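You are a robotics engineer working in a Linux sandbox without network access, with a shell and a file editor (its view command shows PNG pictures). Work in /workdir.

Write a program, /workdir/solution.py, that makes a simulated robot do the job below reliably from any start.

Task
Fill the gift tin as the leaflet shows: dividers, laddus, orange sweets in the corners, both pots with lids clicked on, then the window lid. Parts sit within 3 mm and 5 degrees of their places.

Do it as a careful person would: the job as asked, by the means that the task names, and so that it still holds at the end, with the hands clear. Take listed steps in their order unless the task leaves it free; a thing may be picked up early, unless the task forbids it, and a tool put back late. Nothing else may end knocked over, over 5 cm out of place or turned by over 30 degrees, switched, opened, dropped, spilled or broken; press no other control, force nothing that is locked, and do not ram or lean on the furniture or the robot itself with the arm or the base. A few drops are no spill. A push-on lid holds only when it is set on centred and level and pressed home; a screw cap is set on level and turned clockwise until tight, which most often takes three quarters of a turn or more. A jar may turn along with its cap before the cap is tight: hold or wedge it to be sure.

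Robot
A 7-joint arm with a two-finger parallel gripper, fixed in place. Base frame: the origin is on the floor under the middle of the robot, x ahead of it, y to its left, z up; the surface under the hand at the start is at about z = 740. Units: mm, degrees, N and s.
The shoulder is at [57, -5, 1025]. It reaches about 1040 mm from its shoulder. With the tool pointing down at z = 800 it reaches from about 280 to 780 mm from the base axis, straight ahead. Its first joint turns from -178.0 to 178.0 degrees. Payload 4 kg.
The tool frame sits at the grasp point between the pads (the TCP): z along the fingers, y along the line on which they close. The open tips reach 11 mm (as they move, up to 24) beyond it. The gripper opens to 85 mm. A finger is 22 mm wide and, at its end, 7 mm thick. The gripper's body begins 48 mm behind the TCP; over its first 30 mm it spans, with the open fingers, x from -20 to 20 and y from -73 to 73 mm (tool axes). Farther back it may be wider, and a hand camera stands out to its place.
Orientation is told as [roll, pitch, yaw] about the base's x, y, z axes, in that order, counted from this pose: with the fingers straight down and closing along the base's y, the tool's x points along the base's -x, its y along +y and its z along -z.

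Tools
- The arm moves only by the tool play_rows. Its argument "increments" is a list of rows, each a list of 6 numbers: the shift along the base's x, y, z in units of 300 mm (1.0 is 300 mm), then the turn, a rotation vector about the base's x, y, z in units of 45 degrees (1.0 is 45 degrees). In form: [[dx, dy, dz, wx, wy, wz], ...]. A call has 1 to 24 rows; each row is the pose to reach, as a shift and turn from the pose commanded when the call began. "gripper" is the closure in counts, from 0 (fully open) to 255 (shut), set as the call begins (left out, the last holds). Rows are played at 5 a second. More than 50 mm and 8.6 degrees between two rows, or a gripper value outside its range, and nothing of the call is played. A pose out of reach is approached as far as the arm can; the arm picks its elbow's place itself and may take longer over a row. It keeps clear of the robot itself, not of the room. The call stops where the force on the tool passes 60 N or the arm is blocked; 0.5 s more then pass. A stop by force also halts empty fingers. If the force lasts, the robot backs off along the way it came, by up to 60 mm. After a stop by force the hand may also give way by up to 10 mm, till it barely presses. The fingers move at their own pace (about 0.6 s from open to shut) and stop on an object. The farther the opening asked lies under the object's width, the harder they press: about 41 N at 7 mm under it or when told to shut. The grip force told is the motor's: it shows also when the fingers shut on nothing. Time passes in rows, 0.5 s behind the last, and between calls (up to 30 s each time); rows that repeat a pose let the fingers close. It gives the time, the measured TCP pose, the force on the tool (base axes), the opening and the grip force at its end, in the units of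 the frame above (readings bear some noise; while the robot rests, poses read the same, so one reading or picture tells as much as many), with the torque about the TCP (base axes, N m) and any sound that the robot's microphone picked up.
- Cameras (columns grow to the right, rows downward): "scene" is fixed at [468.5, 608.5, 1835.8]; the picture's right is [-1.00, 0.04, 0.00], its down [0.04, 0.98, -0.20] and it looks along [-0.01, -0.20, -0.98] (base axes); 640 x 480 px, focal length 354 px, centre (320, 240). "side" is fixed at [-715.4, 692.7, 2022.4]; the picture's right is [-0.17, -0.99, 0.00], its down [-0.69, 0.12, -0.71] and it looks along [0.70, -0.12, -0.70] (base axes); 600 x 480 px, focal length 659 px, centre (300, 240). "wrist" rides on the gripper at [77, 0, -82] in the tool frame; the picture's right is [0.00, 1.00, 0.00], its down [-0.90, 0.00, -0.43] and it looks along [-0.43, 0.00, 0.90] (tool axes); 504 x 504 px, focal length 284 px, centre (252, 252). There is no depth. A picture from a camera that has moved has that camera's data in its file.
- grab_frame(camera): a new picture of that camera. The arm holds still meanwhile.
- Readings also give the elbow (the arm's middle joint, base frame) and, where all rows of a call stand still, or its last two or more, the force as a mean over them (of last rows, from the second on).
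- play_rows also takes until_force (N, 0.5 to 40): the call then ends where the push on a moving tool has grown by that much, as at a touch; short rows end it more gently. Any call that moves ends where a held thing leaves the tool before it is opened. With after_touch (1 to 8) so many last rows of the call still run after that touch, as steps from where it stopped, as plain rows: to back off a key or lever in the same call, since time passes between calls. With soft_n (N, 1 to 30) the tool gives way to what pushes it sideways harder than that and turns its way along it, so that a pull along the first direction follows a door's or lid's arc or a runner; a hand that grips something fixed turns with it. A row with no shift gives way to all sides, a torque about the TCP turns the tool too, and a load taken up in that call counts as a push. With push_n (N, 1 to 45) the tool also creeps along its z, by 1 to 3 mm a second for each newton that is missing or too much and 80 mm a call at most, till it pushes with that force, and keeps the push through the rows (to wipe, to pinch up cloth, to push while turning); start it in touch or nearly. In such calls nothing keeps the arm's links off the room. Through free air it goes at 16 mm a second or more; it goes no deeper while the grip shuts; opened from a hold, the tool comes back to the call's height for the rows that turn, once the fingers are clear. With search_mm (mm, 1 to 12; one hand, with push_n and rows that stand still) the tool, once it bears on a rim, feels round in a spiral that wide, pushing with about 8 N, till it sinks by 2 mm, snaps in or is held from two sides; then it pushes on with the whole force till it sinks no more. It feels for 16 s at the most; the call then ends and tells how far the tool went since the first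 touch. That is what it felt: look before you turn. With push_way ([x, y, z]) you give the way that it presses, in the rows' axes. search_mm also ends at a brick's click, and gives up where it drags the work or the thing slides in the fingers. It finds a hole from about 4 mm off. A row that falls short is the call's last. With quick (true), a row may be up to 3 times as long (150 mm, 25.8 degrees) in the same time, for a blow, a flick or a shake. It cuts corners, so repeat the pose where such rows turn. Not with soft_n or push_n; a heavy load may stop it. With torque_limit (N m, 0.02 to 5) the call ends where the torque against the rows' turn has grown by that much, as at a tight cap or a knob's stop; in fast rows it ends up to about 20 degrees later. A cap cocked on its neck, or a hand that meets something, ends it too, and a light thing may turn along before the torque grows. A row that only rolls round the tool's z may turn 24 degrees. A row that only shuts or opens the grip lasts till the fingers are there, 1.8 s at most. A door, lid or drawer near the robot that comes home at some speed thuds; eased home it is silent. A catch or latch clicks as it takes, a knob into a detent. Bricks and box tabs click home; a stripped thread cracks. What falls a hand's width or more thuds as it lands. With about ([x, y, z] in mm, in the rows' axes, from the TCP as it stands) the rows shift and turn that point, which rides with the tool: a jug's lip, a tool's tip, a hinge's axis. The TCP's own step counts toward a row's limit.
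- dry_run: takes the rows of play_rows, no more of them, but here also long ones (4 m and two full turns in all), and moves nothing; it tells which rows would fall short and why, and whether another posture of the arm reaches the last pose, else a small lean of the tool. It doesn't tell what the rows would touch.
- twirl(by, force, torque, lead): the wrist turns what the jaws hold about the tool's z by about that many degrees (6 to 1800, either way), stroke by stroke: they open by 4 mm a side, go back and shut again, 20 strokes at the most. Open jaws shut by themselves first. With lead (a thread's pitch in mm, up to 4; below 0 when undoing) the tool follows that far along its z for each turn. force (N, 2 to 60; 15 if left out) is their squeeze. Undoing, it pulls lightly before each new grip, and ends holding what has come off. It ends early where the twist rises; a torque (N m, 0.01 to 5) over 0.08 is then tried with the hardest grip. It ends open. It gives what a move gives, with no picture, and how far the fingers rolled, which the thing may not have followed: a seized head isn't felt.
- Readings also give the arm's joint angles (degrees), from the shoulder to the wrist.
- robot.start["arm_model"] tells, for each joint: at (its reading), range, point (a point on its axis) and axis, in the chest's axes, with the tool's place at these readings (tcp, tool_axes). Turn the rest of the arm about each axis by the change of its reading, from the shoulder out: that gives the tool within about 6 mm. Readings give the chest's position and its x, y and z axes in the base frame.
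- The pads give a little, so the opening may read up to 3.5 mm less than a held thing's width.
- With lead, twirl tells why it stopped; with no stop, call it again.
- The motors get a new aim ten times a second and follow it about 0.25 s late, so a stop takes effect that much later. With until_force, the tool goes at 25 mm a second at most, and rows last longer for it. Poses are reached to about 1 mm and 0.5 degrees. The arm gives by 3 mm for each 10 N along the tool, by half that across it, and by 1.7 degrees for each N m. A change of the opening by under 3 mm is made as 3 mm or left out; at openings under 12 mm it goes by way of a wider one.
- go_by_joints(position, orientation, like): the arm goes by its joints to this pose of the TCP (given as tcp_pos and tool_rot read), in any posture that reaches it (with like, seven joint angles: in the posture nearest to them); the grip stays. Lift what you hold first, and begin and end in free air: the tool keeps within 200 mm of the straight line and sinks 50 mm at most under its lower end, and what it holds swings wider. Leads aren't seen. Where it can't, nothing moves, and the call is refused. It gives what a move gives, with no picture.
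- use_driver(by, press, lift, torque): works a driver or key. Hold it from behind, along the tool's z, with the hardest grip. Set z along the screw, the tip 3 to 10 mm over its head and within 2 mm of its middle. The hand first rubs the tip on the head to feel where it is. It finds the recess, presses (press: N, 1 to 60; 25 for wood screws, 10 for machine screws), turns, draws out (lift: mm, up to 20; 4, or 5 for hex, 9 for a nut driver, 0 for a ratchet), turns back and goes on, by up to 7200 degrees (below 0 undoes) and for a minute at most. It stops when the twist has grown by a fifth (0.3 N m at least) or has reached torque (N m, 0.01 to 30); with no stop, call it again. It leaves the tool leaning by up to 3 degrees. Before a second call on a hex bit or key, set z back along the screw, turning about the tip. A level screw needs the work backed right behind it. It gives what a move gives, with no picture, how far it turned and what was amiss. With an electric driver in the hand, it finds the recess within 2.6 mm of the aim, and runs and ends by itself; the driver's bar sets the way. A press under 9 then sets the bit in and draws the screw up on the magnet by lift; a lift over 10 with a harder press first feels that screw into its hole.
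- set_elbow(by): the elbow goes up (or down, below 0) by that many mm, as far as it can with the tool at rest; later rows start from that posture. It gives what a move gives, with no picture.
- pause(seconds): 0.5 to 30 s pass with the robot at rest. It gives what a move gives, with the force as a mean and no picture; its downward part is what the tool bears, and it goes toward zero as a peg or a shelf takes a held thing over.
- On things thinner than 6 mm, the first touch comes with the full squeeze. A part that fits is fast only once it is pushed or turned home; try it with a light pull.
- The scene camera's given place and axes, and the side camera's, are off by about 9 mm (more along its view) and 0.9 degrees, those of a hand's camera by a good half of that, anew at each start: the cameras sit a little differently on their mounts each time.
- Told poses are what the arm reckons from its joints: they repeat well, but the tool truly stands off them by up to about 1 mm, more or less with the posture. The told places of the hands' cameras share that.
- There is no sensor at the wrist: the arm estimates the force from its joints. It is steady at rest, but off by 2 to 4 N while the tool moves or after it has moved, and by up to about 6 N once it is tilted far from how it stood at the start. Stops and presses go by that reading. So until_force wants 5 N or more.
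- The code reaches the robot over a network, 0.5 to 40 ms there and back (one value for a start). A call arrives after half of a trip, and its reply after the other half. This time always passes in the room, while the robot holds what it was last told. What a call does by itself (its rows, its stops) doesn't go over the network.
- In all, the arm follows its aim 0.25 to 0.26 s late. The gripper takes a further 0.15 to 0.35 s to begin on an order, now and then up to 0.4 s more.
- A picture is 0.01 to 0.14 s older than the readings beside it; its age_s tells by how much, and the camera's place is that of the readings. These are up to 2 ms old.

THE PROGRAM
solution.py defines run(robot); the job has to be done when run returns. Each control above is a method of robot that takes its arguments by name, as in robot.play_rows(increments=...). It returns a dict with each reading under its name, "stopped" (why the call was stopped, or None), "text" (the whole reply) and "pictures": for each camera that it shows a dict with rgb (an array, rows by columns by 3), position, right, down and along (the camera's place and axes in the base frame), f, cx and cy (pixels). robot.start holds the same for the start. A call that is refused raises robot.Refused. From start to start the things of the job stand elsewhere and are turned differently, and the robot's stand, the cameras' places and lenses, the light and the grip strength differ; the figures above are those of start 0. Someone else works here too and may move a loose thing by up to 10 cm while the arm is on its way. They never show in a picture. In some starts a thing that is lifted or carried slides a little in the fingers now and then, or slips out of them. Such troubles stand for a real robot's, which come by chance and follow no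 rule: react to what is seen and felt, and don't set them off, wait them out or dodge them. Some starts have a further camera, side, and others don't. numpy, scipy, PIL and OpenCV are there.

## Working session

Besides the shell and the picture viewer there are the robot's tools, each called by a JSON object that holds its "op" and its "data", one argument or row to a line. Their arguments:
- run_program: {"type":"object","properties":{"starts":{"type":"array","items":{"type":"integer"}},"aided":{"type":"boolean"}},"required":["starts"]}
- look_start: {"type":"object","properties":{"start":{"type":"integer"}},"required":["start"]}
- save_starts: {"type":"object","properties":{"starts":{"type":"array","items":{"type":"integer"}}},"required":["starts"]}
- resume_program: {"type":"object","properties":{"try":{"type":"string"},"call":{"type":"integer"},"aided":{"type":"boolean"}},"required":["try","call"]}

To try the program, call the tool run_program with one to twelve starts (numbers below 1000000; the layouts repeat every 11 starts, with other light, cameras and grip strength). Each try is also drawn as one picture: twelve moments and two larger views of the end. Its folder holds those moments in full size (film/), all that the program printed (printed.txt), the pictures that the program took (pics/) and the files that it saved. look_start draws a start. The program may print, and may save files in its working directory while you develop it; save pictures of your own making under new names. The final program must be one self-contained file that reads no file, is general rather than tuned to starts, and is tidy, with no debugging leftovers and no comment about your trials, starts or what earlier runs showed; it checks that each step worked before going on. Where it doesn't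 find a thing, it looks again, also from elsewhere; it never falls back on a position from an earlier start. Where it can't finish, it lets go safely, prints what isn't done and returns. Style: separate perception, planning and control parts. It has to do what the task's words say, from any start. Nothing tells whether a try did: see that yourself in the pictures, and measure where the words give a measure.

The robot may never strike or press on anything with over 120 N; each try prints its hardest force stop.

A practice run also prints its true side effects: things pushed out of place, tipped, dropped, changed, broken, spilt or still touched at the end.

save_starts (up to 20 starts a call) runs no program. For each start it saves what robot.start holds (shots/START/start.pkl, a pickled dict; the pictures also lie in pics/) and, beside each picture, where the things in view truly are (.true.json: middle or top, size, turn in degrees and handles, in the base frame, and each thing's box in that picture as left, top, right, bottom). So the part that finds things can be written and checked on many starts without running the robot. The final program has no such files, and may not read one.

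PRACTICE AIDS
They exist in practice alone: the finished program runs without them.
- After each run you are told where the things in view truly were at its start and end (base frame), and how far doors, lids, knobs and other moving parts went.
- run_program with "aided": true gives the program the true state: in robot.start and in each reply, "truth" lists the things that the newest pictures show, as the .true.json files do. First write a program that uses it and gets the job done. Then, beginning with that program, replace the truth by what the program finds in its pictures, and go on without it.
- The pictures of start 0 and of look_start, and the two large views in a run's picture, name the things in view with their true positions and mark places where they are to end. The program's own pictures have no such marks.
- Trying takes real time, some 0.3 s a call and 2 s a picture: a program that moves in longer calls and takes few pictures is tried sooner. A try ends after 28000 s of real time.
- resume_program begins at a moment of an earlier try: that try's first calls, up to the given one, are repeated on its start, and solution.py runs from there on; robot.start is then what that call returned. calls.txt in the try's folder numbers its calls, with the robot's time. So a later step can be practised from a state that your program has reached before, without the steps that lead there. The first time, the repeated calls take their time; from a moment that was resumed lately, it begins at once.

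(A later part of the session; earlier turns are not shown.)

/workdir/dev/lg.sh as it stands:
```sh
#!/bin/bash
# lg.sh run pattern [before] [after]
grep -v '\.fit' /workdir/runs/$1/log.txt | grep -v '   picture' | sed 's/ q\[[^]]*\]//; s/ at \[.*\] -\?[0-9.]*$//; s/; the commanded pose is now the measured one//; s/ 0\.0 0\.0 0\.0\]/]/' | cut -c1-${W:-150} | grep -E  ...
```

```bash
cd /workdir; wc -l src/*; cat dev/sum.sh; dev/sum.sh 031_start60 | tail -n +15
```

```text
    16 src/00_header.py
    89 src/10_geometry.py
    44 src/20_parts.py
   218 src/21_view.py
   156 src/22_outlines.py
    62 src/23_finders.py
   163 src/24_measuring.py
   211 src/25_strays.py
   156 src/30_planning.py
   150 src/31_grips.py
   121 src/32_rescue.py
   120 src/40_control.py
   284 src/50_bench.py
   407 src/60_packer.py
  2197 total
#!/bin/bash
# sum.sh run : the recovery events of a run
W=${W:-190} /workdir/dev/lg.sh $1 'DROP|unwound|examine|take.*(tilt [1-9]|gap [234]0|gap 32)|set_down|!!|sits False|(seat|lower|cap) False' | grep -v '^--\|test drop' | sed 's/ TRUTH [a-z ]*\[[^]]*\]/ TRUTH/; s/ tumbled True/ T/; s/ tumbled False/ U/; s/ stretch.*//; s/; the commanded.*//; s/orange sweet/orange/; s/ divider//; s/ spin [0-9.]*//; s/ yaw [-0-9.]*//; s/\([0-9][0-9][0-9]\)\.[0-9]/\1/g; s/^ *//'
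examine laddu v67 at [611 132 741] none
examine laddu v70 at [674 166 741] none
examine laddu v75 [529 356 776] tilt 87 x -0 up -37 T TRUTH d[-0.7 0.4 -2.5] tilt 86
!! #401 v78 Laddu: the fingers met something on the way down.
examine laddu v80 [529 356 776] tilt 88 x 143 up -43 T TRUTH d[-0.8 0.2 -2.5] tilt 86
take laddu cost 9.3 at [529 356 776] tilt 88 lean -24 roll -0 twist -76 rise 0.0 gap 40
set_down [848 226 741] tilt 3 lean 64 twist 0
DROP laddu [532 346 825]
examine laddu v85 [535 358 777] tilt 88 x 180 up -37 T TRUTH d[-0.2 0.2 -2.8] tilt 85
!! #447 v88 Laddu: the fingers met something on the way down.
examine laddu v90 at [541 355 741] none
examine laddu v93 at [427 465 741] none
examine laddu v96 at [375 504 741] none
examine laddu v99 [534 359 777] tilt 87 x 0 up -36 T TRUTH d[-0.7 0.1 -2.2] tilt 85
!! #493 v102 Laddu: the fingers met something on the way down.
examine laddu v104 at [540 356 741] none
examine laddu v107 at [426 464 741] none
examine laddu v110 at [375 505 741] none
examine laddu v113 at [521 365 741] none
examine laddu v117 [534 359 778] tilt 85 x 0 up -42 T TRUTH d[-0.6 0.7 -3.2] tilt 85
!! #552 v120 Laddu: the fingers met something on the way down.
examine laddu v122 [533 361 775] tilt 88 x 180 up -43 T TRUTH d[-0.5 1.0 -2.9] tilt 86
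!! #572 v125 Laddu: the fingers met something on the way down.
examine laddu v127 at [539 357 741] none
examine laddu v130 at [427 464 741] none
examine laddu v133 at [376 504 741] none
examine laddu v136 at [520 366 741] none
examine laddu v140 [533 360 776] tilt 86 x 0 up -42 T TRUTH d[-0.4 1.1 -3.5] tilt 86
!! #631 v143 Laddu: the fingers met something on the way down.
examine laddu v145 at [540 359 741] none
examine laddu v148 at [426 465 741] none
examine laddu v151 at [375 504 741] none
examine laddu v154 [533 362 776] tilt 89 x 0 up -44 T TRUTH d[-0.7 0.5 -3.4] tilt 86
!! #677 v157 Laddu: the fingers met something on the way down.
examine laddu v159 at [540 358 741] none
examine laddu v162 at [427 464 741] none
examine laddu v165 at [375 505 741] none
examine laddu v168 [533 362 776] tilt 89 x 0 up -45 T TRUTH d[-0.8 0.6 -3.1] tilt 86
unwound [-6 4 -6 103 0 73 0] [390 -2 1040] None
!! #727 v171 Laddu: the fingers met something on the way down.
examine laddu v173 at [540 358 741] none
examine laddu v176 at [427 464 741] none
examine laddu v179 at [375 503 741] none
examine laddu v182 at [525 371 741] none
examine laddu v186 at [540 358 741] none
examine laddu v189 at [427 464 741] none
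examine laddu v192 at [375 503 741] none
examine laddu v195 at [520 367 741] none
examine laddu v200 [533 362 776] tilt 89 x -0 up -43 T TRUTH d[-0.6 1.0 -3.1] tilt 86
!! #827 v203 Laddu: the fingers met something on the way down.
examine laddu v205 at [539 357 741] none
examine laddu v208 at [427 465 741] none
examine laddu v211 at [374 504 741] none
examine laddu v214 [533 362 775] tilt 90 x 180 up -44 T TRUTH d[-0.6 0.2 -2.9] tilt 86
!! #874 v217 Laddu: the fingers met something on the way down.
examine laddu v219 [534 361 776] tilt 86 x 0 up -43 T TRUTH d[-1.0 1.1 -3.6] tilt 86
!! #894 v222 Laddu: the fingers met something on the way down.
examine laddu v224 at [539 358 741] none
examine laddu v227 at [427 465 741] none
examine laddu v230 at [374 505 741] none
examine laddu v233 [533 362 776] tilt 89 x -180 up -45 T TRUTH d[-0.7 0.2 -3.2] tilt 86
!! #940 v236 Laddu: the fingers met something on the way down.
examine laddu v238 at [540 358 741] none
examine laddu v241 at [427 465 741] none
examine laddu v244 at [375 504 741] none
examine laddu v247 at [525 370 741] none
examine laddu v251 [534 361 776] tilt 86 x 0 up -42 T TRUTH d[-1.0 1.4 -3.6] tilt 86
!! #999 v254 Laddu: the fingers met something on the way down.
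examine laddu v256 at [539 358 741] none
examine laddu v259 at [427 464 741] none
examine laddu v262 at [374 505 741] none
examine laddu v265 [533 362 776] tilt 90 x 0 up -45 T TRUTH d[-0.8 0.5 -3.3] tilt 86
!! #1045 v268 Laddu: the fingers met something on the way down.
examine laddu v270 [534 361 776] tilt 88 x 0 up -43 T TRUTH d[-1.1 1.1 -3.4] tilt 86
!! #1065 v273 Laddu: the fingers met something on the way down.
examine laddu v275 at [540 358 741] none
examine laddu v278 at [427 465 741] none
examine laddu v281 at [375 505 741] none
examine laddu v284 [534 362 776] tilt 89 x 180 up -45 T TRUTH d[-1.0 0.5 -3.5] tilt 86
!! #1112 v287 Laddu: the fingers met something on the way down.
examine laddu v289 [533 362 776] tilt 89 x -0 up -45 T TRUTH d[-0.9 0.6 -3.3] tilt 86
!! #1132 v292 Laddu: the fingers met something on the way down.
examine laddu v294 [533 362 776] tilt 88 x 180 up -43 T TRUTH d[-0.9 0.6 -3.4] tilt 86
!! #1152 v297 Laddu: the fingers met something on the way down.
!! #1153 v297 Giving up: a laddu keeps going wrong. Not done: laddu, orange, window lid
```

```bash
cd /workdir; cat src/00_header* src/10_geometry* src/20_parts*
```

```text
"""Fills the gift tin as its leaflet shows, with a 7-joint arm, a parallel gripper and cameras.

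Lengths are in mm, angles in degrees and forces in N; poses are 4 x 4 matrices in the base frame.
"""

import itertools
import re
from contextlib import suppress
from dataclasses import dataclass, replace
from functools import cache, cached_property, partial

import cv2
import numpy as np
from scipy.optimize import least_squares
from scipy.spatial.transform import Rotation

# ----------------------------------------------------------------------------------------------
# Geometry
# ----------------------------------------------------------------------------------------------

X_AXIS, Y_AXIS, UP = np.eye(3)
TOOL_DOWN = np.diag([-1.0, 1.0, -1.0])


def turn(axis, degrees):
    return Rotation.from_euler(axis, degrees, degrees=True).as_matrix()


def frame(position=(0, 0, 0), rotation=None):
    """A 4 x 4 pose."""
    pose = np.eye(4)
    pose[:3, 3] = position
    if rotation is not None:
        pose[:3, :3] = rotation
    return pose


def level(x, y, z, yaw=0.0):
    """The pose of a thing that stands upright."""
    return frame((x, y, z), turn("z", yaw))


def nudge(vector):
    """A pose from a shift (mm) and a rotation vector (degrees)."""
    return frame(vector[:3], Rotation.from_rotvec(vector[3:6], degrees=True).as_matrix())


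def inverse(pose):
    return frame(-pose[:3, :3].T @ pose[:3, 3], pose[:3, :3].T)


def apply(pose, points):
    return np.asarray(points, float) @ pose[:3, :3].T + pose[:3, 3]


def shifted(pose, by):
    return frame(pose[:3, 3] + by, pose[:3, :3])


def raised(pose, height):
    return shifted(pose, UP * height)


def offset(start, goal):
    """Shift and rotation vector, in base axes, that lead from one pose to another."""
    spin = Rotation.from_matrix(goal[:3, :3] @ start[:3, :3].T).as_rotvec(degrees=True)
    return np.r_[goal[:3, 3] - start[:3, 3], spin]


def moved(pose, way):
    """The pose after a shift and a turn, both in base axes."""
    return frame(pose[:3, 3] + way[:3], nudge(way)[:3, :3] @ pose[:3, :3])


def wrap(angle, period=360.0):
    return (angle + period / 2) % period - period / 2


def bearing_of(vector):
    return np.degrees(np.arctan2(vector[1], vector[0]))


def yaw_of(pose):
    """Heading of a thing or of the tool, read from its y axis."""
    return wrap(bearing_of(pose[:3, 1]) - 90)


def tilt_of(pose):
    return np.degrees(np.arccos(np.clip(pose[2, 2], -1, 1)))


def apart(a, b):
    """Horizontal distance of two poses."""
    return np.linalg.norm(a[:2, 3] - b[:2, 3])


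def unit(vectors):
    vectors = np.asarray(vectors, float)
    return vectors / np.maximum(np.linalg.norm(vectors, axis=-1, keepdims=True), 1e-9)


def box_corners(xs, ys, zs):
    return np.array(list(itertools.product(xs, ys, zs)), float)


# ----------------------------------------------------------------------------------------------
# Sizes of the gripper and of the parts
# ----------------------------------------------------------------------------------------------

OPEN_GAP = 85.2
CAMERA_MOUNT = frame((76.9, 0, -81.5), turn("y", -25.5) @ turn("z", 90))

# A thing's frame stands in the middle of its foot, x along its length. Pairs are half sizes.
TABLE_HEIGHT = 740.0
TIN_INSIDE, TIN_OUTSIDE, RIM_HEIGHT, TIN_FLOOR, CELL_PITCH = (102.0, 76.55), (104.95, 79.5), 32.8, 9.6, 51.0
FRAME_HALF, FRAME_HEIGHT = (124.64, 99.15), 12.2
RACK_HALF, RACK_HEIGHT, RACK_FLOOR, RACK_SLOTS = (50.2, 65.9), 18.8, 12.0, (-54, -27, 0, 27, 54)
LID_HALF, LID_HEIGHT, WINDOW_HALF, RIBBON_HALF = (109.57, 83.98), 36.6, (88.39, 62.74), 7.17
BOW_HALF, BOW_TOP, KNOB_TOP = (45.0, 9.0), 43.5, 55.0
WINDOW_BARS = [box_corners(xs, ys, (LID_HEIGHT - 2, LID_HEIGHT)) for side in np.array([[1], [-1]]) for xs, ys in (
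    (side * (WINDOW_HALF[0], LID_HALF[0]), (-LID_HALF[1], LID_HALF[1])),
    ((-LID_HALF[0], LID_HALF[0]), side * (WINDOW_HALF[1], LID_HALF[1])),
    (side * (0, RIBBON_HALF), (-LID_HALF[1], LID_HALF[1])))]
LEAFLET_HALF, LEAFLET_DEPTH, LEAFLET_HEIGHT = 210.0, 150.0, 257.0
LEAFLET_FACE = box_corners((-LEAFLET_HALF, LEAFLET_HALF), (0, 1), [0]) @ [X_AXIS, (0, LEAFLET_DEPTH, LEAFLET_HEIGHT), UP]
DIVIDER_THICKNESS, DIVIDER_HEIGHT, TRAY_FLOOR = 3.0, 20.0, 4.0


def lies_in(tin, pose):
    return bool(np.all(np.abs((inverse(tin) @ pose)[:2, 3]) < TIN_OUTSIDE))


def tip_reach(gap):
    """How far the finger tips stand beyond the TCP at this opening."""
    return float(np.interp(gap, (8.4, 25.1, 45.2, 65.4, OPEN_GAP), (24.2, 23.8, 21.7, 17.7, 11.2)))


def gripper_solids(gap):
    """Convex pieces, in the tool frame, that together enclose the fingers and the palm."""
    tip, solids = tip_reach(gap), [box_corners((-38, 20), (-38, 38), (-78, -49))]
    for side in (-1, 1):
        solids.append(box_corners((-11, 11), side * (gap / 2 + np.array([0, 7.0])), (tip - 38, tip)))
        knuckle = box_corners((-14, 14), side * (gap / 2 + np.array([1, 21.0])), [tip - 36])
        back = box_corners((-8, 8), side * (gap / 2 + np.array([7, 11.0])), [tip - 6])
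        root = box_corners((-19, 19), side * np.array([8.0, 50 + gap / 4]), [-72])
        solids += [np.vstack([back, knuckle]), np.vstack([knuckle, root])]
    return solids
```

```bash
cd /workdir; cat src/40_control* src/50_bench*
```

```text
# ----------------------------------------------------------------------------------------------
# Control
# ----------------------------------------------------------------------------------------------

ROW_UNITS, ROWS_PER_CALL, ROW_TURN = np.repeat([300.0, 45.0], 3), 24, 8.0
DOWN, GIVE_PER_NEWTON = [0.0, 0.0, -1.0], 0.3


class Mishap(Exception):
    """A step went wrong; it may be tried again."""


class DeadEnd(Exception):
    """The job can't be finished."""


class Arm:
    """The robot's moves and its latest readings."""

    def __init__(self, robot):
        self.robot = robot
        self.asked_gap = OPEN_GAP
        self.clicks = 0
        self._note(robot.start)
        self.aim = self.pose

    def _note(self, reply):
        rotation = Rotation.from_euler("xyz", reply["tool_rot"], degrees=True).as_matrix()
        self.pose = frame(reply["tcp_pos"], rotation @ TOOL_DOWN)
        self.joints, self.gap = reply["joint angles"], reply["finger_gap"]
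        self.force, self.stopped = np.array(reply["contact_force"]), reply["stopped"]
        self.clicks += bool(re.search(r"heard:.*(snap|click)", reply["text"]))

    def _play(self, poses, **options):
        """Plays rows. They count from the commanded pose, of which aim is the running estimate."""
        rows = [(offset(self.aim, pose) / ROW_UNITS).tolist() for pose in poses]
        closure = int(np.clip(round(255 * (1 - self.asked_gap / OPEN_GAP)), 0, 255))
        try:
            self._note(self.robot.play_rows(increments=rows, gripper=closure, **options))
        except self.robot.Refused as refusal:
            raise Mishap(f"a move was refused ({refusal})") from refusal
        miss = offset(poses[-1], self.pose)
        self.aim = moved(poses[-1], np.where(np.abs(miss) < 1.3, 0.3 * miss, miss))

    def _follow(self, waypoints, step, **options):
        while waypoints:
            poses = []
            for start, goal in itertools.pairwise([self.aim] + waypoints):
                way = offset(start, goal)
                count = int(max(np.linalg.norm(way[:3]) / step, np.linalg.norm(way[3:]) / min(ROW_TURN, step))) + 1
                poses += [moved(start, way * (i + 1) / count) for i in range(count)]
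            self._play(poses[:ROWS_PER_CALL], **options)
            waypoints = [] if self.stopped else poses[ROWS_PER_CALL:]
            if waypoints and self.misses(poses[ROWS_PER_CALL - 1]) > 15:
                raise Mishap("the arm fell behind its way")

    def misses(self, pose):
        return np.abs(offset(self.pose, pose)).max()

    def move(self, waypoints, step=45.0, gap=None):
        """Goes through the waypoints in free air, in rows of at most step mm."""
        self.asked_gap = self.asked_gap if gap is None else gap
        for way in (waypoints, waypoints[-1:]):
            self._follow(way, step)
            if self.stopped:
                raise Mishap(self.stopped)
            if self.misses(waypoints[-1]) < 2:
                return
        if self.misses(waypoints[-1]) > 6:
            raise Mishap("the arm fell short of its goal")

    @property
    def wound_up(self):
        """Whether the elbow hangs far to one side or the wrist has turned over."""
        return max(abs(self.joints[2]), abs(self.joints[4])) > 75

    def swing(self, pose, wrist_bend):
        """Goes by the joints to a pose in free air, with the elbow up; stays put if there is no way."""
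        orientation = Rotation.from_matrix(pose[:3, :3] @ TOOL_DOWN).as_euler("xyz", degrees=True)
        posture = [float(bearing_of(pose[:3, 3])), 15, 0, 100, 0, wrist_bend, 0]
        with suppress(self.robot.Refused):
            self._note(self.robot.go_by_joints(position=pose[:3, 3].tolist(), orientation=orientation.tolist(), like=posture))
            self.aim = self.pose

    def rest(self, seconds=0.5):
        self._note(self.robot.pause(seconds=seconds))

    def grip(self, gap):
        """Sets the opening and waits for the fingers."""
        self.asked_gap = gap
        self._play([self.aim] * 3)

    def feel(self, goal, force=6.0, step=1.5):
        """Creeps toward the goal till it touches something; tells how far above the goal it ends."""
        self._follow([goal], step, until_force=force)
        return self.pose[2, 3] - goal[2, 3]

    def wiggle(self, goal, radius):
        """Sinks to the goal in two small circles, so that a part that bears on an edge slips past it."""
        above = self.aim[2, 3] - goal[2, 3]
        poses = [moved(goal, np.r_[turn("z", 45 * row)[:2, 0] * radius, above * max(1 - row / 8, 0),
                                   0, 0, 0.3 * radius * np.sin(row * np.pi / 8)]) for row in range(1, 17)]
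        self._play(poses + [goal])
        if self.stopped:
            raise Mishap(self.stopped)
        self.aim = goal

    def press(self, force):
        """Pushes straight down; the arm's sideways give is made up for afterwards."""
        start = self.pose
        self._play([self.aim] * 6, push_n=force, push_way=DOWN)
        self._play([shifted(self.aim, offset(self.pose, start)[:3] * (1, 1, 0))] * 3, push_n=force, push_way=DOWN)

    def back_off(self, height):
        """Takes a push off and rises by that height."""
        goal = raised(self.pose, height)
        for _ in range(5):
            self._follow([raised(goal, GIVE_PER_NEWTON * max(self.force[2] - 3, 0))], 5)
            if self.pose[2, 3] > goal[2, 3] - 1:
                return
# ----------------------------------------------------------------------------------------------
# The job: getting about, looking, and keeping track of the parts
# ----------------------------------------------------------------------------------------------

@dataclass(eq=False)
class Part:
    """A part, where it was last seen, and the number of its place once it sits there."""

    kind: Kind
    pose: np.ndarray
    place: int = None
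    clicked: bool = False
    tumbled: bool = False
    put_off: int = 0


class Bench:
    """What is known about the things on the table, and the hand's ways among them."""

    def __init__(self, robot):
        self.arm = Arm(robot)
        self.eyes = Eyes(robot, self.arm)
        self.reach = Reach(robot.start)
        self.table, self.tray_yaw = TABLE_HEIGHT, 0.0
        self.fixtures, self.parts, self.missed_at = {}, [], []
        self.tin_in_doubt = False
        self.load = np.zeros((0, 3))

    @property
    def tin(self):
        return self.fixtures[TIN]

    def loose(self, kind):
        return [part for part in self.parts if part.kind is kind and part.place is None]

    def lacks(self, kind):
        return sum(part.kind is kind for part in self.parts) < len(PLACES[kind])

    def known(self):
        return [(part.kind, part.pose) for part in self.parts]

    def forget(self, part):
        self.parts.remove(part)
        self.missed_at.append(part.pose)

    def obstacles(self, near, but=()):
        things = list(self.fixtures.items()) + [(p.kind, p.pose) for p in self.parts if p not in but]
        return [obstacle for kind, pose in things if kind is LEAFLET or apart(pose, near) < 300
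                for obstacle in obstacles_of(kind, pose)]

    # Getting about

    def clears_leaflet(self, tool, margin=20):
        if LEAFLET not in self.fixtures:
            return True
        points = apply(tool, np.vstack([hand_points(self.arm.asked_gap), self.load]))
        return intrusion(points, obstacles_of(LEAFLET, self.fixtures[LEAFLET]), margin) == 0

    def lifted(self, tool):
        """The pose, raised if need be till the hand and its load pass over everything."""
        lowest = apply(tool, np.vstack([finger_points(0), hand_points(OPEN_GAP), self.load]))[:, 2].min()
        top = max([self.table + CARRY_HEIGHT] + [part.pose[2, 3] + part.kind.height + 10 for part in self.parts])
        return raised(tool, max(0.0, top - lowest))

    def rise(self):
        arm = self.arm
        if self.lifted(arm.aim)[2, 3] > arm.aim[2, 3] + 6:
            arm.move([raised(arm.aim, 6), self.lifted(arm.aim)], 15)

    def travel(self, goal, gap=None):
        """Goes up, across and down to the goal; the opening changes once the hand is up."""
        arm, above = self.arm, self.lifted(goal)
        if arm.wound_up and not len(self.load):
            self.unwind()
        self.rise()
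        route = self.reach.route(arm.aim, above, arm.joints[6], self.clears_leaflet)
        if goal[2, 3] < above[2, 3] - 1:
            route += [moved(above, offset(above, goal) * share) for share in (0.3, 0.6, 0.85, 1)]
        arm.move(route, 20 if len(self.load) else 45, gap)

    def look(self, target, distance, twist=0.0, least_lean=10):
        """A picture from the hand camera, with the fingers open, of what stands at a pose."""
        middle = raised(target, 20)[:3, 3]
        tool = view_pose(self.reach, self.eyes.mount, middle, distance, self.reach.polar(middle)[1] + twist,
                         lambda pose: self.clears_leaflet(pose, 35), least_lean)
        if tool is None:
            raise Mishap("no view point is within reach")
        self.travel(self.lifted(tool), OPEN_GAP)
        return self.without_leaflet(self.eyes.wrist())

    def without_leaflet(self, view):
        """The view less the leaflet, on which the parts are printed."""
        if LEAFLET in self.fixtures:
            view.hide(apply(self.fixtures[LEAFLET], LEAFLET_FACE))
        return view

    def parking(self, bearing, twist=0.0):
        return frame(self.reach.point(330, bearing, self.table + 300), hand_rotation(bearing + twist))

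    def park(self, bearing=0.0):
        """Draws the hand in, out of the fixed cameras' way."""
        self.travel(self.parking(bearing), OPEN_GAP)

    def unwind(self):
        """Draws the empty hand in, and straightens the arm by way of a pose in which the wrist is stretched out."""
        arm, bearing = self.arm, self.reach.polar(self.arm.aim[:3, 3])[1]
        with suppress(Mishap):
            self.rise()
            arm.move([self.parking(bearing, self.reach.twist(arm.aim))])
        if arm.pose[2, 3] > self.table + 180:
            arm.swing(frame(self.reach.point(600, bearing, self.table + 400), hand_rotation(bearing, 70)), 0)
            arm.swing(self.parking(bearing), 70)

    # Finding

    def overviews(self):
        """Pictures from the fixed cameras, with the hand parked here and there."""
        for bearing in (0, -40, 35):
            self.park(bearing)
            for name in self.eyes.fixed_cameras:
                yield self.without_leaflet(self.eyes.fixed(name))

    def survey(self):
        """Finds the tin and the leaflet, calibrates the hand camera and counts the parts."""
        for view in self.overviews():
            found = {kind: spot(kind, view, self.reach.shoulder, 1200, self.table) for kind in (TIN, LEAFLET)}
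            self.fixtures.update({kind: poses[0] for kind, poses in found.items() if poses})
            if len(self.fixtures) == len(found) and self.calibrate():
                break
        else:
            raise DeadEnd("the tin or the leaflet wasn't found")
        self.without_leaflet(view)
        for kind in PLACES:
            for hint in self.hints(kind, view):
                if self.lacks(kind):
                    self.parts += [Part(*found) for found in self.scan(kind, hint)[1]]
        on_tray = [part for part in self.parts if part.kind in (POT,) + SWEETS]
        if len(on_tray) > 3:
            rows = row_direction([part.pose for part in on_tray])
            self.tray_yaw = yaw_of(self.tin) + wrap(rows - yaw_of(self.tin), 180)
        for part in self.parts:
            if part.kind.is_round:
                part.pose = level(*part.pose[:3, 3], self.tray_yaw)

    def calibrate(self):
        """Measures the hand camera's true place together with the tin; tells whether that worked."""
        views = [self.look(self.tin, 230, twist, lean) for twist, lean in ((0, 12), (-90, 8), (90, 8))]
        self.eyes.mount_error = mount_from_gripper(views[0]).x
        for view in views:
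            view.camera = view.tool @ self.eyes.mount
        for rough in spot(TIN, views[0], self.tin[:3, 3], 200, self.table)[:1]:
            rough, _ = refine(tin_outline, views[:1], rough, (9, 9, 1, FIXED, FIXED, 3), (8, 4, 2),
                              [span(8, 1), span(8, 1), [0], [0], [0], span(3, 1)])
            self.eyes.mount_error, tin, fit = mount_and_tin(views, self.eyes.mount_error, rough)
            if fit.share > 0.7:
                self.fixtures[TIN], self.table = tin, tin[2, 3]
                return True
        return False

    def measure_tin(self, view):
        """Updates the tin's pose from a close view."""
        tin, fit = refine(rim_outline, [view], self.tin, (1, 1, FIXED, FIXED, FIXED, 0.4), (6, 3, 2))
        if fit.share > 0.5:
            self.fixtures[TIN] = level(*tin[:2, 3], self.tin[2, 3], yaw_of(tin))
        elif fit.visible > 20 and fit.share < 0.3:
            self.tin_in_doubt = True
            raise Mishap("the tin isn't where it was")

    def find_tin(self):
        """Looks for the tin again; what sits in it has gone along."""
        tin = find_box(TIN, self.look(self.tin, 300), self.tin[:3, 3], 200, self.table)
        if tin is None:
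            raise Mishap("the tin wasn't found")
        tin = level(*tin[:3, 3], yaw_of(self.tin) + wrap(yaw_of(tin) - yaw_of(self.tin), 180))
        for part in self.parts:
            if lies_in(self.tin, part.pose):
                part.pose = tin @ inverse(self.tin) @ part.pose
        self.fixtures[TIN], self.tin_in_doubt = tin, False

    def hints(self, kind, view):
        """Places at which a fixed camera shows something like an upright part of this kind."""
        for pose in spot(RACK if kind in DIVIDERS else kind, view, self.reach.shoulder, 1100, self.table, 0.4):
            if not any(part.kind.is_round and apart(part.pose, pose) < 30 for part in self.parts):
                yield pose

    def strays(self, kind, view, middle, reach):
        return spot_strays(kind, view, middle, reach, self.table, self.known())

    def scan(self, kind, target):
        """Looks round a place. Gives the view, and the upright parts in it that weren't known."""
        try:
            view = self.look(target, 230 if kind in DIVIDERS else 280)
        except Mishap as mishap:
            print(f"Can't look there: {mishap}.")
            return None, []
        found = []
        if kind in DIVIDERS:
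            rack = find_box(RACK, view, target[:3, 3], 200, self.table)
            if rack is not None:
                self.fixtures[RACK] = rack
                found += find_dividers(view, rack)
        if kind is WINDOW_LID:
            found.append((kind, find_box(kind, view, target[:3, 3], 200, self.table)))
        if not kind.is_round:
            found += [(kind, confirm(kind, view, self.tin @ place, SEATED[kind])) for place in PLACES[kind]]
        return view, self.update(found + self.round_parts(view, target, 180))

    def round_parts(self, view, middle, reach):
        return [(kind, level(*pose[:3, 3], self.tray_yaw)) for kind in ROUND_KINDS
                for pose in find_round(kind, view, middle[:3, 3], reach, self.table, self.tin)]

    def update(self, found):
        """Updates the loose parts that are among these kinds and poses; gives back the rest."""
        new = []
        for kind, pose in (entry for entry in found if entry[1] is not None):
            same = [part for part in self.parts if part.kind is kind and apart(part.pose, pose) < 20]
            if same and same[0].place is None and not same[0].tumbled:
                same[0].pose = pose
            if not same and not any(other is kind and apart(pose, at) < 20 for other, at in new):
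                new.append((kind, pose))
        return new

    def examine(self, kind, rough):
        """Looks from three sides at what may be a stray part, and enters it if it is one."""
        distance = 175 if kind.is_round else 210 if kind in DIVIDERS else 280
        middle = level(*middle_of(kind, rough)[:2], self.table)
        outward = turn("z", self.reach.polar(middle[:3, 3])[1])
        try:
            views = [self.look(shifted(middle, outward @ aside), distance, least_lean=16)
                     for aside in ((-32, 68, 0), (52, 0, 0), (-32, -68, 0))]
        except Mishap as mishap:
            print(f"Can't look there: {mishap}.")
            return
        pose = measure_stray(kind, views, rough, self.known(), self.table)
        if pose is not None:
            self.parts.append(Part(kind, pose, tumbled=tilt_of(pose) > 0.1))

    def search(self, kind, target):
        """Looks round a place for parts that have been moved or have fallen."""
        view, new = self.scan(kind, target)
        if view is None:
            return
        for other, pose in new:
            self.examine(other, pose)
        for pose in self.strays(kind, view, target[:3, 3], 180):
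            if self.lacks(kind):
                self.examine(kind, pose)

    def places_to_search(self, kind):
        """What the fixed cameras hint at, then the whole table."""
        for view in self.overviews():
            yield from itertools.islice(self.hints(kind, view), 3)
            yield from self.strays(kind, view, self.reach.shoulder, 1100)
        top, bearing = self.eyes.fixed(), self.reach.polar(self.tin[:3, 3])[1]
        for radius, aside in itertools.product((620, 860, 400), (0, 22, 44, 66, -22, -44, -66)):
            point = self.reach.point(radius, bearing + aside, self.table)
            if top.shows(top.project(point), top.clear):
                yield frame(point)

    def find(self, kind):
        """The loose parts of this kind, after a search for any that has gone astray."""
        if self.tin_in_doubt:
            self.find_tin()
        missed, self.missed_at = self.missed_at, []
        for target in missed:
            self.search(kind, target)
        targets = itertools.chain(missed, self.places_to_search(kind))
        while self.lacks(kind) and (target := next(targets, None)) is not None:
            self.search(kind, target)
        if not self.loose(kind):
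            raise DeadEnd(f"no {kind.name} was found")
        return self.loose(kind)

    def bare_rest(self, kind, grip):
        """A pose on a bare patch of the table in which to set down what this grip takes."""
        spare = np.vstack([circle(radius, 0, 8) for radius in ((30, 60, 90) if kind.is_round else [30])])
        rests = table_rests(self.reach, kind, grip, self.table)
        for view in self.overviews():
            for rest in rests:
                ground = apply(rest, hull_of(kind)[::9, None]) * (1, 1, 0) + UP * self.table + spare
                if (view.sample(view.mask("table"), view.project(ground)).mean() > 0.99
                        and rise_to_clear(grip.tool_at(rest), [OPEN_GAP], self.obstacles(rest), 15) == 0):
                    return rest
        raise Mishap("there is no room to set it down")
```

```bash
cd /workdir; cat src/60_packer*
```

```text
# ----------------------------------------------------------------------------------------------
# The job: moving the parts into the tin
# ----------------------------------------------------------------------------------------------

# A part counts as sitting in its place within these limits; they ease with each try at centring it.
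TOLERANCES, HEIGHT_TOLERANCE, TILT_TOLERANCE = (1.8, 1.8, 2.2, 2.6), 2.8, 3.0
ENTRY_HEIGHT, PRESS_GAP, SPARE_TRIES = 25.0, 14.0, 16


class Packer:
    """Takes one part after the other, sets it in its place and checks it there."""

    def __init__(self, bench):
        self.bench, self.arm, self.eyes = bench, bench.arm, bench.eyes
        self.part = self.grip = self.held = None
        self.setbacks, self.tried = 0, []

    def open_places(self, kind):
        taken = [part.place for part in self.bench.parts if part.kind is kind]
        return [number for number in range(len(PLACES[kind])) if number not in taken]

    def open_steps(self):
        return [kind for kind in PLACES if self.open_places(kind)]

    def place_pose(self, kind, number):
        return self.bench.tin @ PLACES[kind][number]

    def pack(self):
        """Works through the steps, going back to an earlier one if its part is found amiss."""
        tries = {kind: len(places) + SPARE_TRIES for kind, places in PLACES.items()}
        while self.open_steps():
            kind = self.open_steps()[0]
            tries[kind] -= 1
            if tries[kind] < 0:
                raise DeadEnd(f"a {kind.name} keeps going wrong")
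            try:
                self.fill_place(kind)
                self.setbacks = 0
            except Mishap as mishap:
                print(f"{kind.name.capitalize()}: {mishap}.")
                self.setbacks += 1
                self.recover()

    def fill_place(self, kind):
        """Brings a part into one of the open places, or a tumbled one a stage nearer to it."""
        part, number = self.choose(kind)
        if part.tumbled or self.setbacks % 4 == 3 or kind is WINDOW_LID and lies_in(self.bench.tin, part.pose):
            self.rescue(part, number)
            return
        in_place = is_near(part.pose, self.place_pose(kind, number)) and (kind is not POT_LID or part.clicked)
        if not in_place or not (kind.is_round or self.sits(part, number, self.look_at(kind, number))):
            if kind is WINDOW_LID:
                self.inspect()
            self.transfer(part, number, self.approach(part, number))
        self.settle(part, number)
        if kind is WINDOW_LID:
            self.look_through(part)

    def transfer(self, part, number, grip):
        self.take(part, grip)
        clicks = self.arm.clicks
        self.set_in(number, grip.spin)
        self.let_go()
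        if part.kind is POT_LID:
            self.press_home(part, clicks)

    # Taking

    def choose(self, kind):
        """The next part and place: first what has tumbled or lies amiss in the tin, else the farthest part."""
        bench, numbers = self.bench, self.open_places(kind)
        part = max(bench.find(kind), key=lambda p: (-p.put_off, p.tumbled, lies_in(bench.tin, p.pose),
                                                    bench.reach.polar(p.pose[:3, 3])[0]))
        if part.tumbled or not lies_in(bench.tin, part.pose):
            others = [p.pose for p in bench.loose(kind) if p is not part]
            return part, min(numbers, key=lambda n: any(apart(self.place_pose(kind, n), at) < 22 for at in others))
        number = min(numbers, key=lambda n: apart(self.place_pose(kind, n), part.pose))
        place_yaw = yaw_of(self.place_pose(kind, number))
        turned = 0 if kind.is_round else wrap(yaw_of(part.pose) - place_yaw, 180)
        part.pose = level(*part.pose[:3, 3], place_yaw + turned)
        return part, number

    def around(self, pose, part):
        """What the fingers have to keep clear of near a pose, when they handle this part."""
        own = [p for p in self.bench.parts if p is part and p.kind is not WINDOW_LID
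               or p.kind is POT and part.kind is POT_LID and apart(p.pose, pose) < 15]
        return self.bench.obstacles(pose, own) + [Obstacle(level(*pose[:2, 3], self.bench.table), (900, 900), 0)]

    def plan(self, part, number, grips):
        place = self.place_pose(part.kind, number)
        around_place = [] if part.kind is WINDOW_LID else self.around(place, part)
        around_part = self.around(grips[0].thing, part) if grips else []
        return plan_transfer(self.bench.reach, part.kind, grips, place, around_part, around_place)

    def standing_grip(self, part, number):
        grip = self.plan(part, number, standing_grips(part.kind, part.pose))
        if grip is None:
            part.tumbled = True
            raise Mishap("it can't be taken as it stands")
        beside_another = part.kind in DIVIDERS and self.setbacks == 2
        return replace(grip, rise=grip.handling.higher) if beside_another else grip

    def approach(self, part, number):
        """Hovers over an upright part, measures it there and gives the grip for it."""
        bench = self.bench
        bench.travel(raised(self.standing_grip(part, number).tool, HOVER), OPEN_GAP)
        view = bench.without_leaflet(self.eyes.wrist())
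        pose = confirm(part.kind, view, part.pose)
        bench.update(bench.round_parts(view, part.pose, 120))
        if pose is None:
            bench.forget(part)
            raise Mishap("it isn't where it was seen")
        part.pose = pose
        return self.standing_grip(part, number)

    def holds(self):
        handling = self.grip.handling
        return handling.squeeze + 1.5 < self.arm.gap < min(handling.width + 8, 1.6 * handling.width)

    def straddle(self, tool, gap, spare=0.0):
        """Lowers the open fingers to a pose, or till they touch at most spare mm above it."""
        if self.arm.misses(tool) > 25:
            self.bench.travel(backed(tool, 45), gap)
        self.arm.feel(tool, 7, 3)
        if self.arm.misses(tool) > spare + 2.5:
            raise Mishap("the fingers met something on the way down")
        if self.arm.stopped:
            self.arm.back_off(1)

    def take(self, part, grip):
        """Shuts the fingers on a part. Beside a tumbled one they go as deep as they can."""
        arm, kind = self.arm, part.kind
        self.part, self.grip = part, grip
        spare = grip.rise if part.tumbled and kind is not WINDOW_LID else 0.0
        self.straddle(raised(grip.tool, grip.rise - spare), grip.handling.approach, spare)
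        arm.grip(grip.handling.squeeze)
        if not self.holds():
            raise Mishap("the fingers didn't get it")
        part.pose, part.tumbled = grip.thing, tilt_of(grip.thing) > 1
        self.held = inverse(arm.pose) @ grip.thing
        self.held[1, 3] -= middle_of(kind, self.held)[1]
        self.bench.load = apply(self.held, hull_of(kind)[::7])

    # Rescuing

    def rescue(self, part, number):
        """Takes a part however it lies, and sets it down in a way that is better to take."""
        bench, kind = self.bench, part.kind
        if part.put_off:
            bench.forget(part)
            return
        part.tumbled = True
        grips = (edge_grips if kind in DIVIDERS else round_grips if kind.is_round else standing_grips)(kind, part.pose)
        around = [replace(obstacle, half=(obstacle.half[0] - 4,) * 2) if obstacle.is_round else obstacle
                  for obstacle in self.around(part.pose, part)]
        grip = plan_lift(bench.reach, shunning(grips, self.tried), around)
        direct = self.face_grip(part, number, part.pose) if kind in DIVIDERS else None
        if direct and not (grip and grip.cost + 35 < direct.cost):
            self.tried.append(direct.tool)
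            self.transfer(part, number, direct)
            self.settle(part, number)
            return
        if grip is None:
            part.put_off += 1
            raise Mishap("there is no room to take it")
        self.tried.append(grip.tool)
        rest = self.corner_rest(part, number, grip) if kind in DIVIDERS else bench.bare_rest(kind, grip)
        if kind.is_round and grip.handling.approach < HANDLING[kind].approach:
            self.part, self.grip, wide = part, grip, HANDLING[kind].approach
            rise = max(rise_to_clear(grip.tool, (wide, grip.handling.width), around), grip.rise)
            self.pinch(kind, raised(grip.tool, rise), wide, grip.handling.approach)
        self.take(part, grip)
        self.set_down(rest)
        bench.parts.remove(part)
        bench.examine(kind, part.pose)
        if bench.lacks(kind):
            bench.missed_at.append(rest)

    def face_grip(self, part, number, pose):
        return self.plan(part, number, shunning(face_grips(part.kind, pose), self.tried))

    def corner_rest(self, part, number, grip):
        """The pose across a corner of the tin from which a flat divider is best taken on."""
        kind, reach, options = part.kind, self.bench.reach, []
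        for rest in corner_rests(kind, self.bench.tin, np.sign(grip.thing[2, 1])):
            tool = grip.tool_at(rest)
            if reach.allows(tool, raised(tool, HOVER), most_twist=RESCUE_TWIST):
                onward = self.face_grip(part, number, rest)
                options += [(onward.cost + reach.stretch(tool) / 50, rest)] if onward else []
        if not options:
            raise Mishap("there is no room to set it down")
        return min(options, key=lambda option: option[0])[1]

    def set_down(self, rest):
        goal = self.goal_for(rest)
        self.bench.travel(raised(goal, 25))
        self.arm.feel(raised(goal, -8), 6, 2.5)
        self.arm.back_off(0.5)
        self.let_go(max(self.grip.handling.approach, HANDLING[self.part.kind].approach))

    # Setting in

    def goal_for(self, place):
        return place @ inverse(self.held)

    def measure_held(self, view):
        """Notes how the part sits in the fingers, if it has slid."""
        kind, expected = self.part.kind, view.tool @ self.held
        if kind.is_round:
            spread = (3, 3, 3, FIXED, FIXED, FIXED)
        else:
            spread = (3, 3, 3, 2, 2, 3) if kind is WINDOW_LID else (3, 1, 1, FIXED, FIXED, 0.5)
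        pose, fit = refine(kind.outline, [view], expected, spread, (8, 4, 2),
                           inside=kind.colour if kind in SWEETS else None)
        if fit.share > 0.45 and not (kind in SWEETS and np.linalg.norm(offset(pose, expected)[:3]) < 2):
            self.held = inverse(view.tool) @ pose
        if kind.is_round:
            view.hide(apply(view.tool @ self.held, lathe([(kind.half[0], 0), (kind.half[0], kind.height)])))

    def target(self, number, spin, view=None):
        """Where the held part has to go; a pot lid goes where its pot stands in the view."""
        kind = self.part.kind
        place = self.place_pose(kind, number) @ level(0, 0, 0, spin)
        if kind is POT_LID:
            pot = next(p for p in self.bench.parts if p.kind is POT and p.place == number)
            if view is not None:
                pose, fit = refine(POT.outline, [view], pot.pose, standing(POT), (7, 3, 2))
                pot.pose = pose if fit.hits > 14 and fit.share > 0.55 else pot.pose
            place[:2, 3] = pot.pose[:2, 3]
        return place

    def set_in(self, number, spin):
        """Carries the held part over its place, looks, and sets it in; it may take several tries."""
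        bench, kind = self.bench, self.part.kind
        handling = HANDLING[kind]
        for _ in range(3):
            bench.travel(raised(self.goal_for(self.target(number, spin)), handling.over))
            view = self.eyes.wrist()
            if not self.holds():
                raise Mishap("it has left the fingers")
            self.measure_held(view)
            if kind is not WINDOW_LID:
                bench.measure_tin(view)
            place = self.target(number, spin, view)
            self.arm.move([raised(self.goal_for(place), handling.over - 2)], 5)
            lower = self.cap if kind is POT_LID else self.lower if kind.is_round else self.seat
            if lower(place):
                return
            self.arm.back_off(5)
        bench.missed_at.append(place)
        raise Mishap("it won't go into its place")

    def lower(self, place):
        """Lowers a round part into its cell as far as the fingers can follow it."""
        handling, goal = HANDLING[self.part.kind], self.goal_for(place)
        drop = rise_to_clear(goal, (handling.release, handling.width), self.around(place, self.part))
        return self.arm.feel(raised(goal, drop), 6, 2.5) < 4 and self.holds()

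    def seat(self, place):
        """Lowers a close-fitting part, feeling for the way in wherever it meets an edge."""
        arm, goal = self.arm, self.goal_for(place)
        height, stalls = arm.feel(raised(goal, ENTRY_HEIGHT), 6, 2.5) + ENTRY_HEIGHT, 0
        while height > 6 and stalls < 10 and self.holds():
            arm.wiggle(raised(goal, height - 3), min(1 + 0.4 * stalls, 3))
            stalls = stalls + 1 if arm.pose[2, 3] - goal[2, 3] > height - 1 else 0
            height = arm.pose[2, 3] - goal[2, 3]
        deep_enough = 12 if self.part.kind in DIVIDERS else 7
        return height < deep_enough and self.holds() and arm.feel(raised(goal, -4)) < deep_enough

    def cap(self, place):
        """Sets a pot lid on with a light push; tells whether it has slipped over the pot's neck."""
        arm, goal, clicks = self.arm, self.goal_for(place), self.arm.clicks
        if arm.feel(raised(goal, -4)) > 9:
            return False
        arm.press(10)
        return self.holds() and (arm.clicks > clicks or arm.pose[2, 3] < goal[2, 3] + 3)

    def press_home(self, lid, clicks):
        """Presses on the middle of a pot lid with the finger tips, ever harder, unless a new click has been heard."""
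        arm = self.arm
        if arm.clicks == clicks:
            rotation = arm.pose[:3, :3]
            tool = frame(raised(lid.pose, POT_LID.height)[:3, 3] - rotation[:, 2] * tip_reach(PRESS_GAP), rotation)
            tool = raised(tool, 11 * np.sin(np.radians(lean_of(tool))))
            arm.move([raised(arm.aim, 16), raised(tool, 8)], 8)
            arm.grip(PRESS_GAP)
            arm.feel(raised(tool, -5))
            for force in (15, 22, 30, 38, 45):
                if arm.clicks == clicks:
                    arm.press(force)
            arm.back_off(8)
        lid.clicked = arm.clicks > clicks
        if not lid.clicked:
            raise Mishap("it doesn't click")

    def let_go(self, gap=None):
        self.part.pose = self.arm.pose @ self.held
        self.part.tumbled = tilt_of(self.part.pose) > 5
        self.arm.grip(gap or self.grip.handling.release)
        self.part = self.held = None
        self.bench.load = np.zeros((0, 3))

    # Checking and recovering

    def look_at(self, kind, number):
        """A view that suits a place: from straight above, or at a slant for a divider's height."""
        bench, place = self.bench, self.place_pose(kind, number)
        if kind is WINDOW_LID:
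            return bench.look(place, 230)
        if kind in DIVIDERS:
            place = min((place @ level(0, side, 0) for side in (80, -80)), key=partial(apart, bench.tin))
        view = bench.look(place, 160, least_lean=16)
        bench.measure_tin(view)
        return view

    def sits(self, part, number, view, tolerance=TOLERANCES[-1]):
        """Whether the view shows the part in its place; it is booked there or as loose accordingly."""
        place = self.place_pose(part.kind, number)
        pose = confirm(part.kind, view, place, SEATED[part.kind])
        part.place = None
        if pose is None:
            self.bench.forget(part)
            raise Mishap(f"no {part.kind.name} shows in its place")
        part.pose, miss = pose, offset(place, pose)
        if np.hypot(*miss[:2]) < tolerance and abs(miss[2]) < HEIGHT_TOLERANCE and max(abs(miss[3:])) < TILT_TOLERANCE:
            part.place = number
        return part.place is not None

    def settle(self, part, number):
        """Checks a part in its place, and pushes a round one to the middle of its cell if need be."""
        kind = part.kind
        for tolerance in TOLERANCES if kind.is_round else TOLERANCES[-1:]:
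            if self.sits(part, number, self.look_at(kind, number), tolerance):
                return
            if tolerance < TOLERANCES[-1]:
                self.centre(part, self.place_pose(kind, number))
        raise Mishap("it sits off its place")

    def centre(self, part, place):
        tool, gap = plan_centring(self.bench.reach, part.kind, part.pose, place, self.around(place, part))
        if tool is None:
            raise Mishap("there is no room to centre it")
        self.pinch(part.kind, tool, gap, HANDLING[part.kind].release)

    def pinch(self, kind, tool, first_gap, last_gap):
        """Shuts the fingers on a round part and opens them again, which leaves it midway between them."""
        self.straddle(tool, first_gap)
        self.arm.grip(HANDLING[kind].squeeze)
        self.arm.grip(last_gap)

    def inspect(self):
        """A last look at the sweets and the pots before the tin is closed."""
        view = self.bench.look(self.bench.tin, 200, least_lean=16)
        self.bench.measure_tin(view)
        for part in list(self.bench.parts):
            if part.kind in (POT_LID,) + SWEETS and part.place is not None:
                place = self.place_pose(part.kind, part.place)
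                pose = confirm(part.kind, view, place)
                if pose is None or apart(pose, place) > 2.3:
                    self.settle(part, part.place)

    def look_through(self, lid):
        """Checks through the window that closing the tin hasn't shaken the sweets out of their places."""
        view = self.bench.look(self.bench.tin, 240, least_lean=16)
        for bar in WINDOW_BARS:
            view.hide(apply(lid.pose, bar))
        places = [(kind, self.bench.tin @ place) for kind in SWEETS for place in PLACES[kind]]
        seen = [(confirm(kind, view, place), place) for kind, place in places]
        if sum(pose is not None and apart(pose, place) > 3.6 for pose, place in seen) > 1:
            lid.place = None
            raise Mishap("the sweets have shifted under it")

    def recover(self):
        """Frees the hand: what it still holds goes back to where it was taken from."""
        arm, bench, part = self.arm, self.bench, self.part
        if part is None:
            return
        try:
            if self.held is not None and self.holds():
                bench.travel(raised(self.goal_for(part.pose), 45))
                if part.kind in DIVIDERS and not part.tumbled:
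                    self.seat(part.pose)
                else:
                    arm.feel(self.goal_for(part.pose), 6, 2.5)
        except Mishap as mishap:
            print(f"Putting it back: {mishap}.")
        if self.held is not None:
            part.pose = level(*(arm.pose @ self.held)[:2, 3], bench.table)
        bench.forget(part)
        arm.grip(max(arm.asked_gap, self.grip.handling.release))
        self.part = self.held = None
        bench.load = np.zeros((0, 3))


def run(robot):
    bench = Bench(robot)
    packer = Packer(bench)
    try:
        bench.survey()
        packer.pack()
        print("The tin is filled and closed.")
    except (Mishap, DeadEnd) as reason:
        print(f"Giving up: {reason}. Not done:", ", ".join(kind.name for kind in packer.open_steps()))
    try:
        bench.park()
    except Mishap as mishap:
        print(f"The hand can't be parked: {mishap}.")
```

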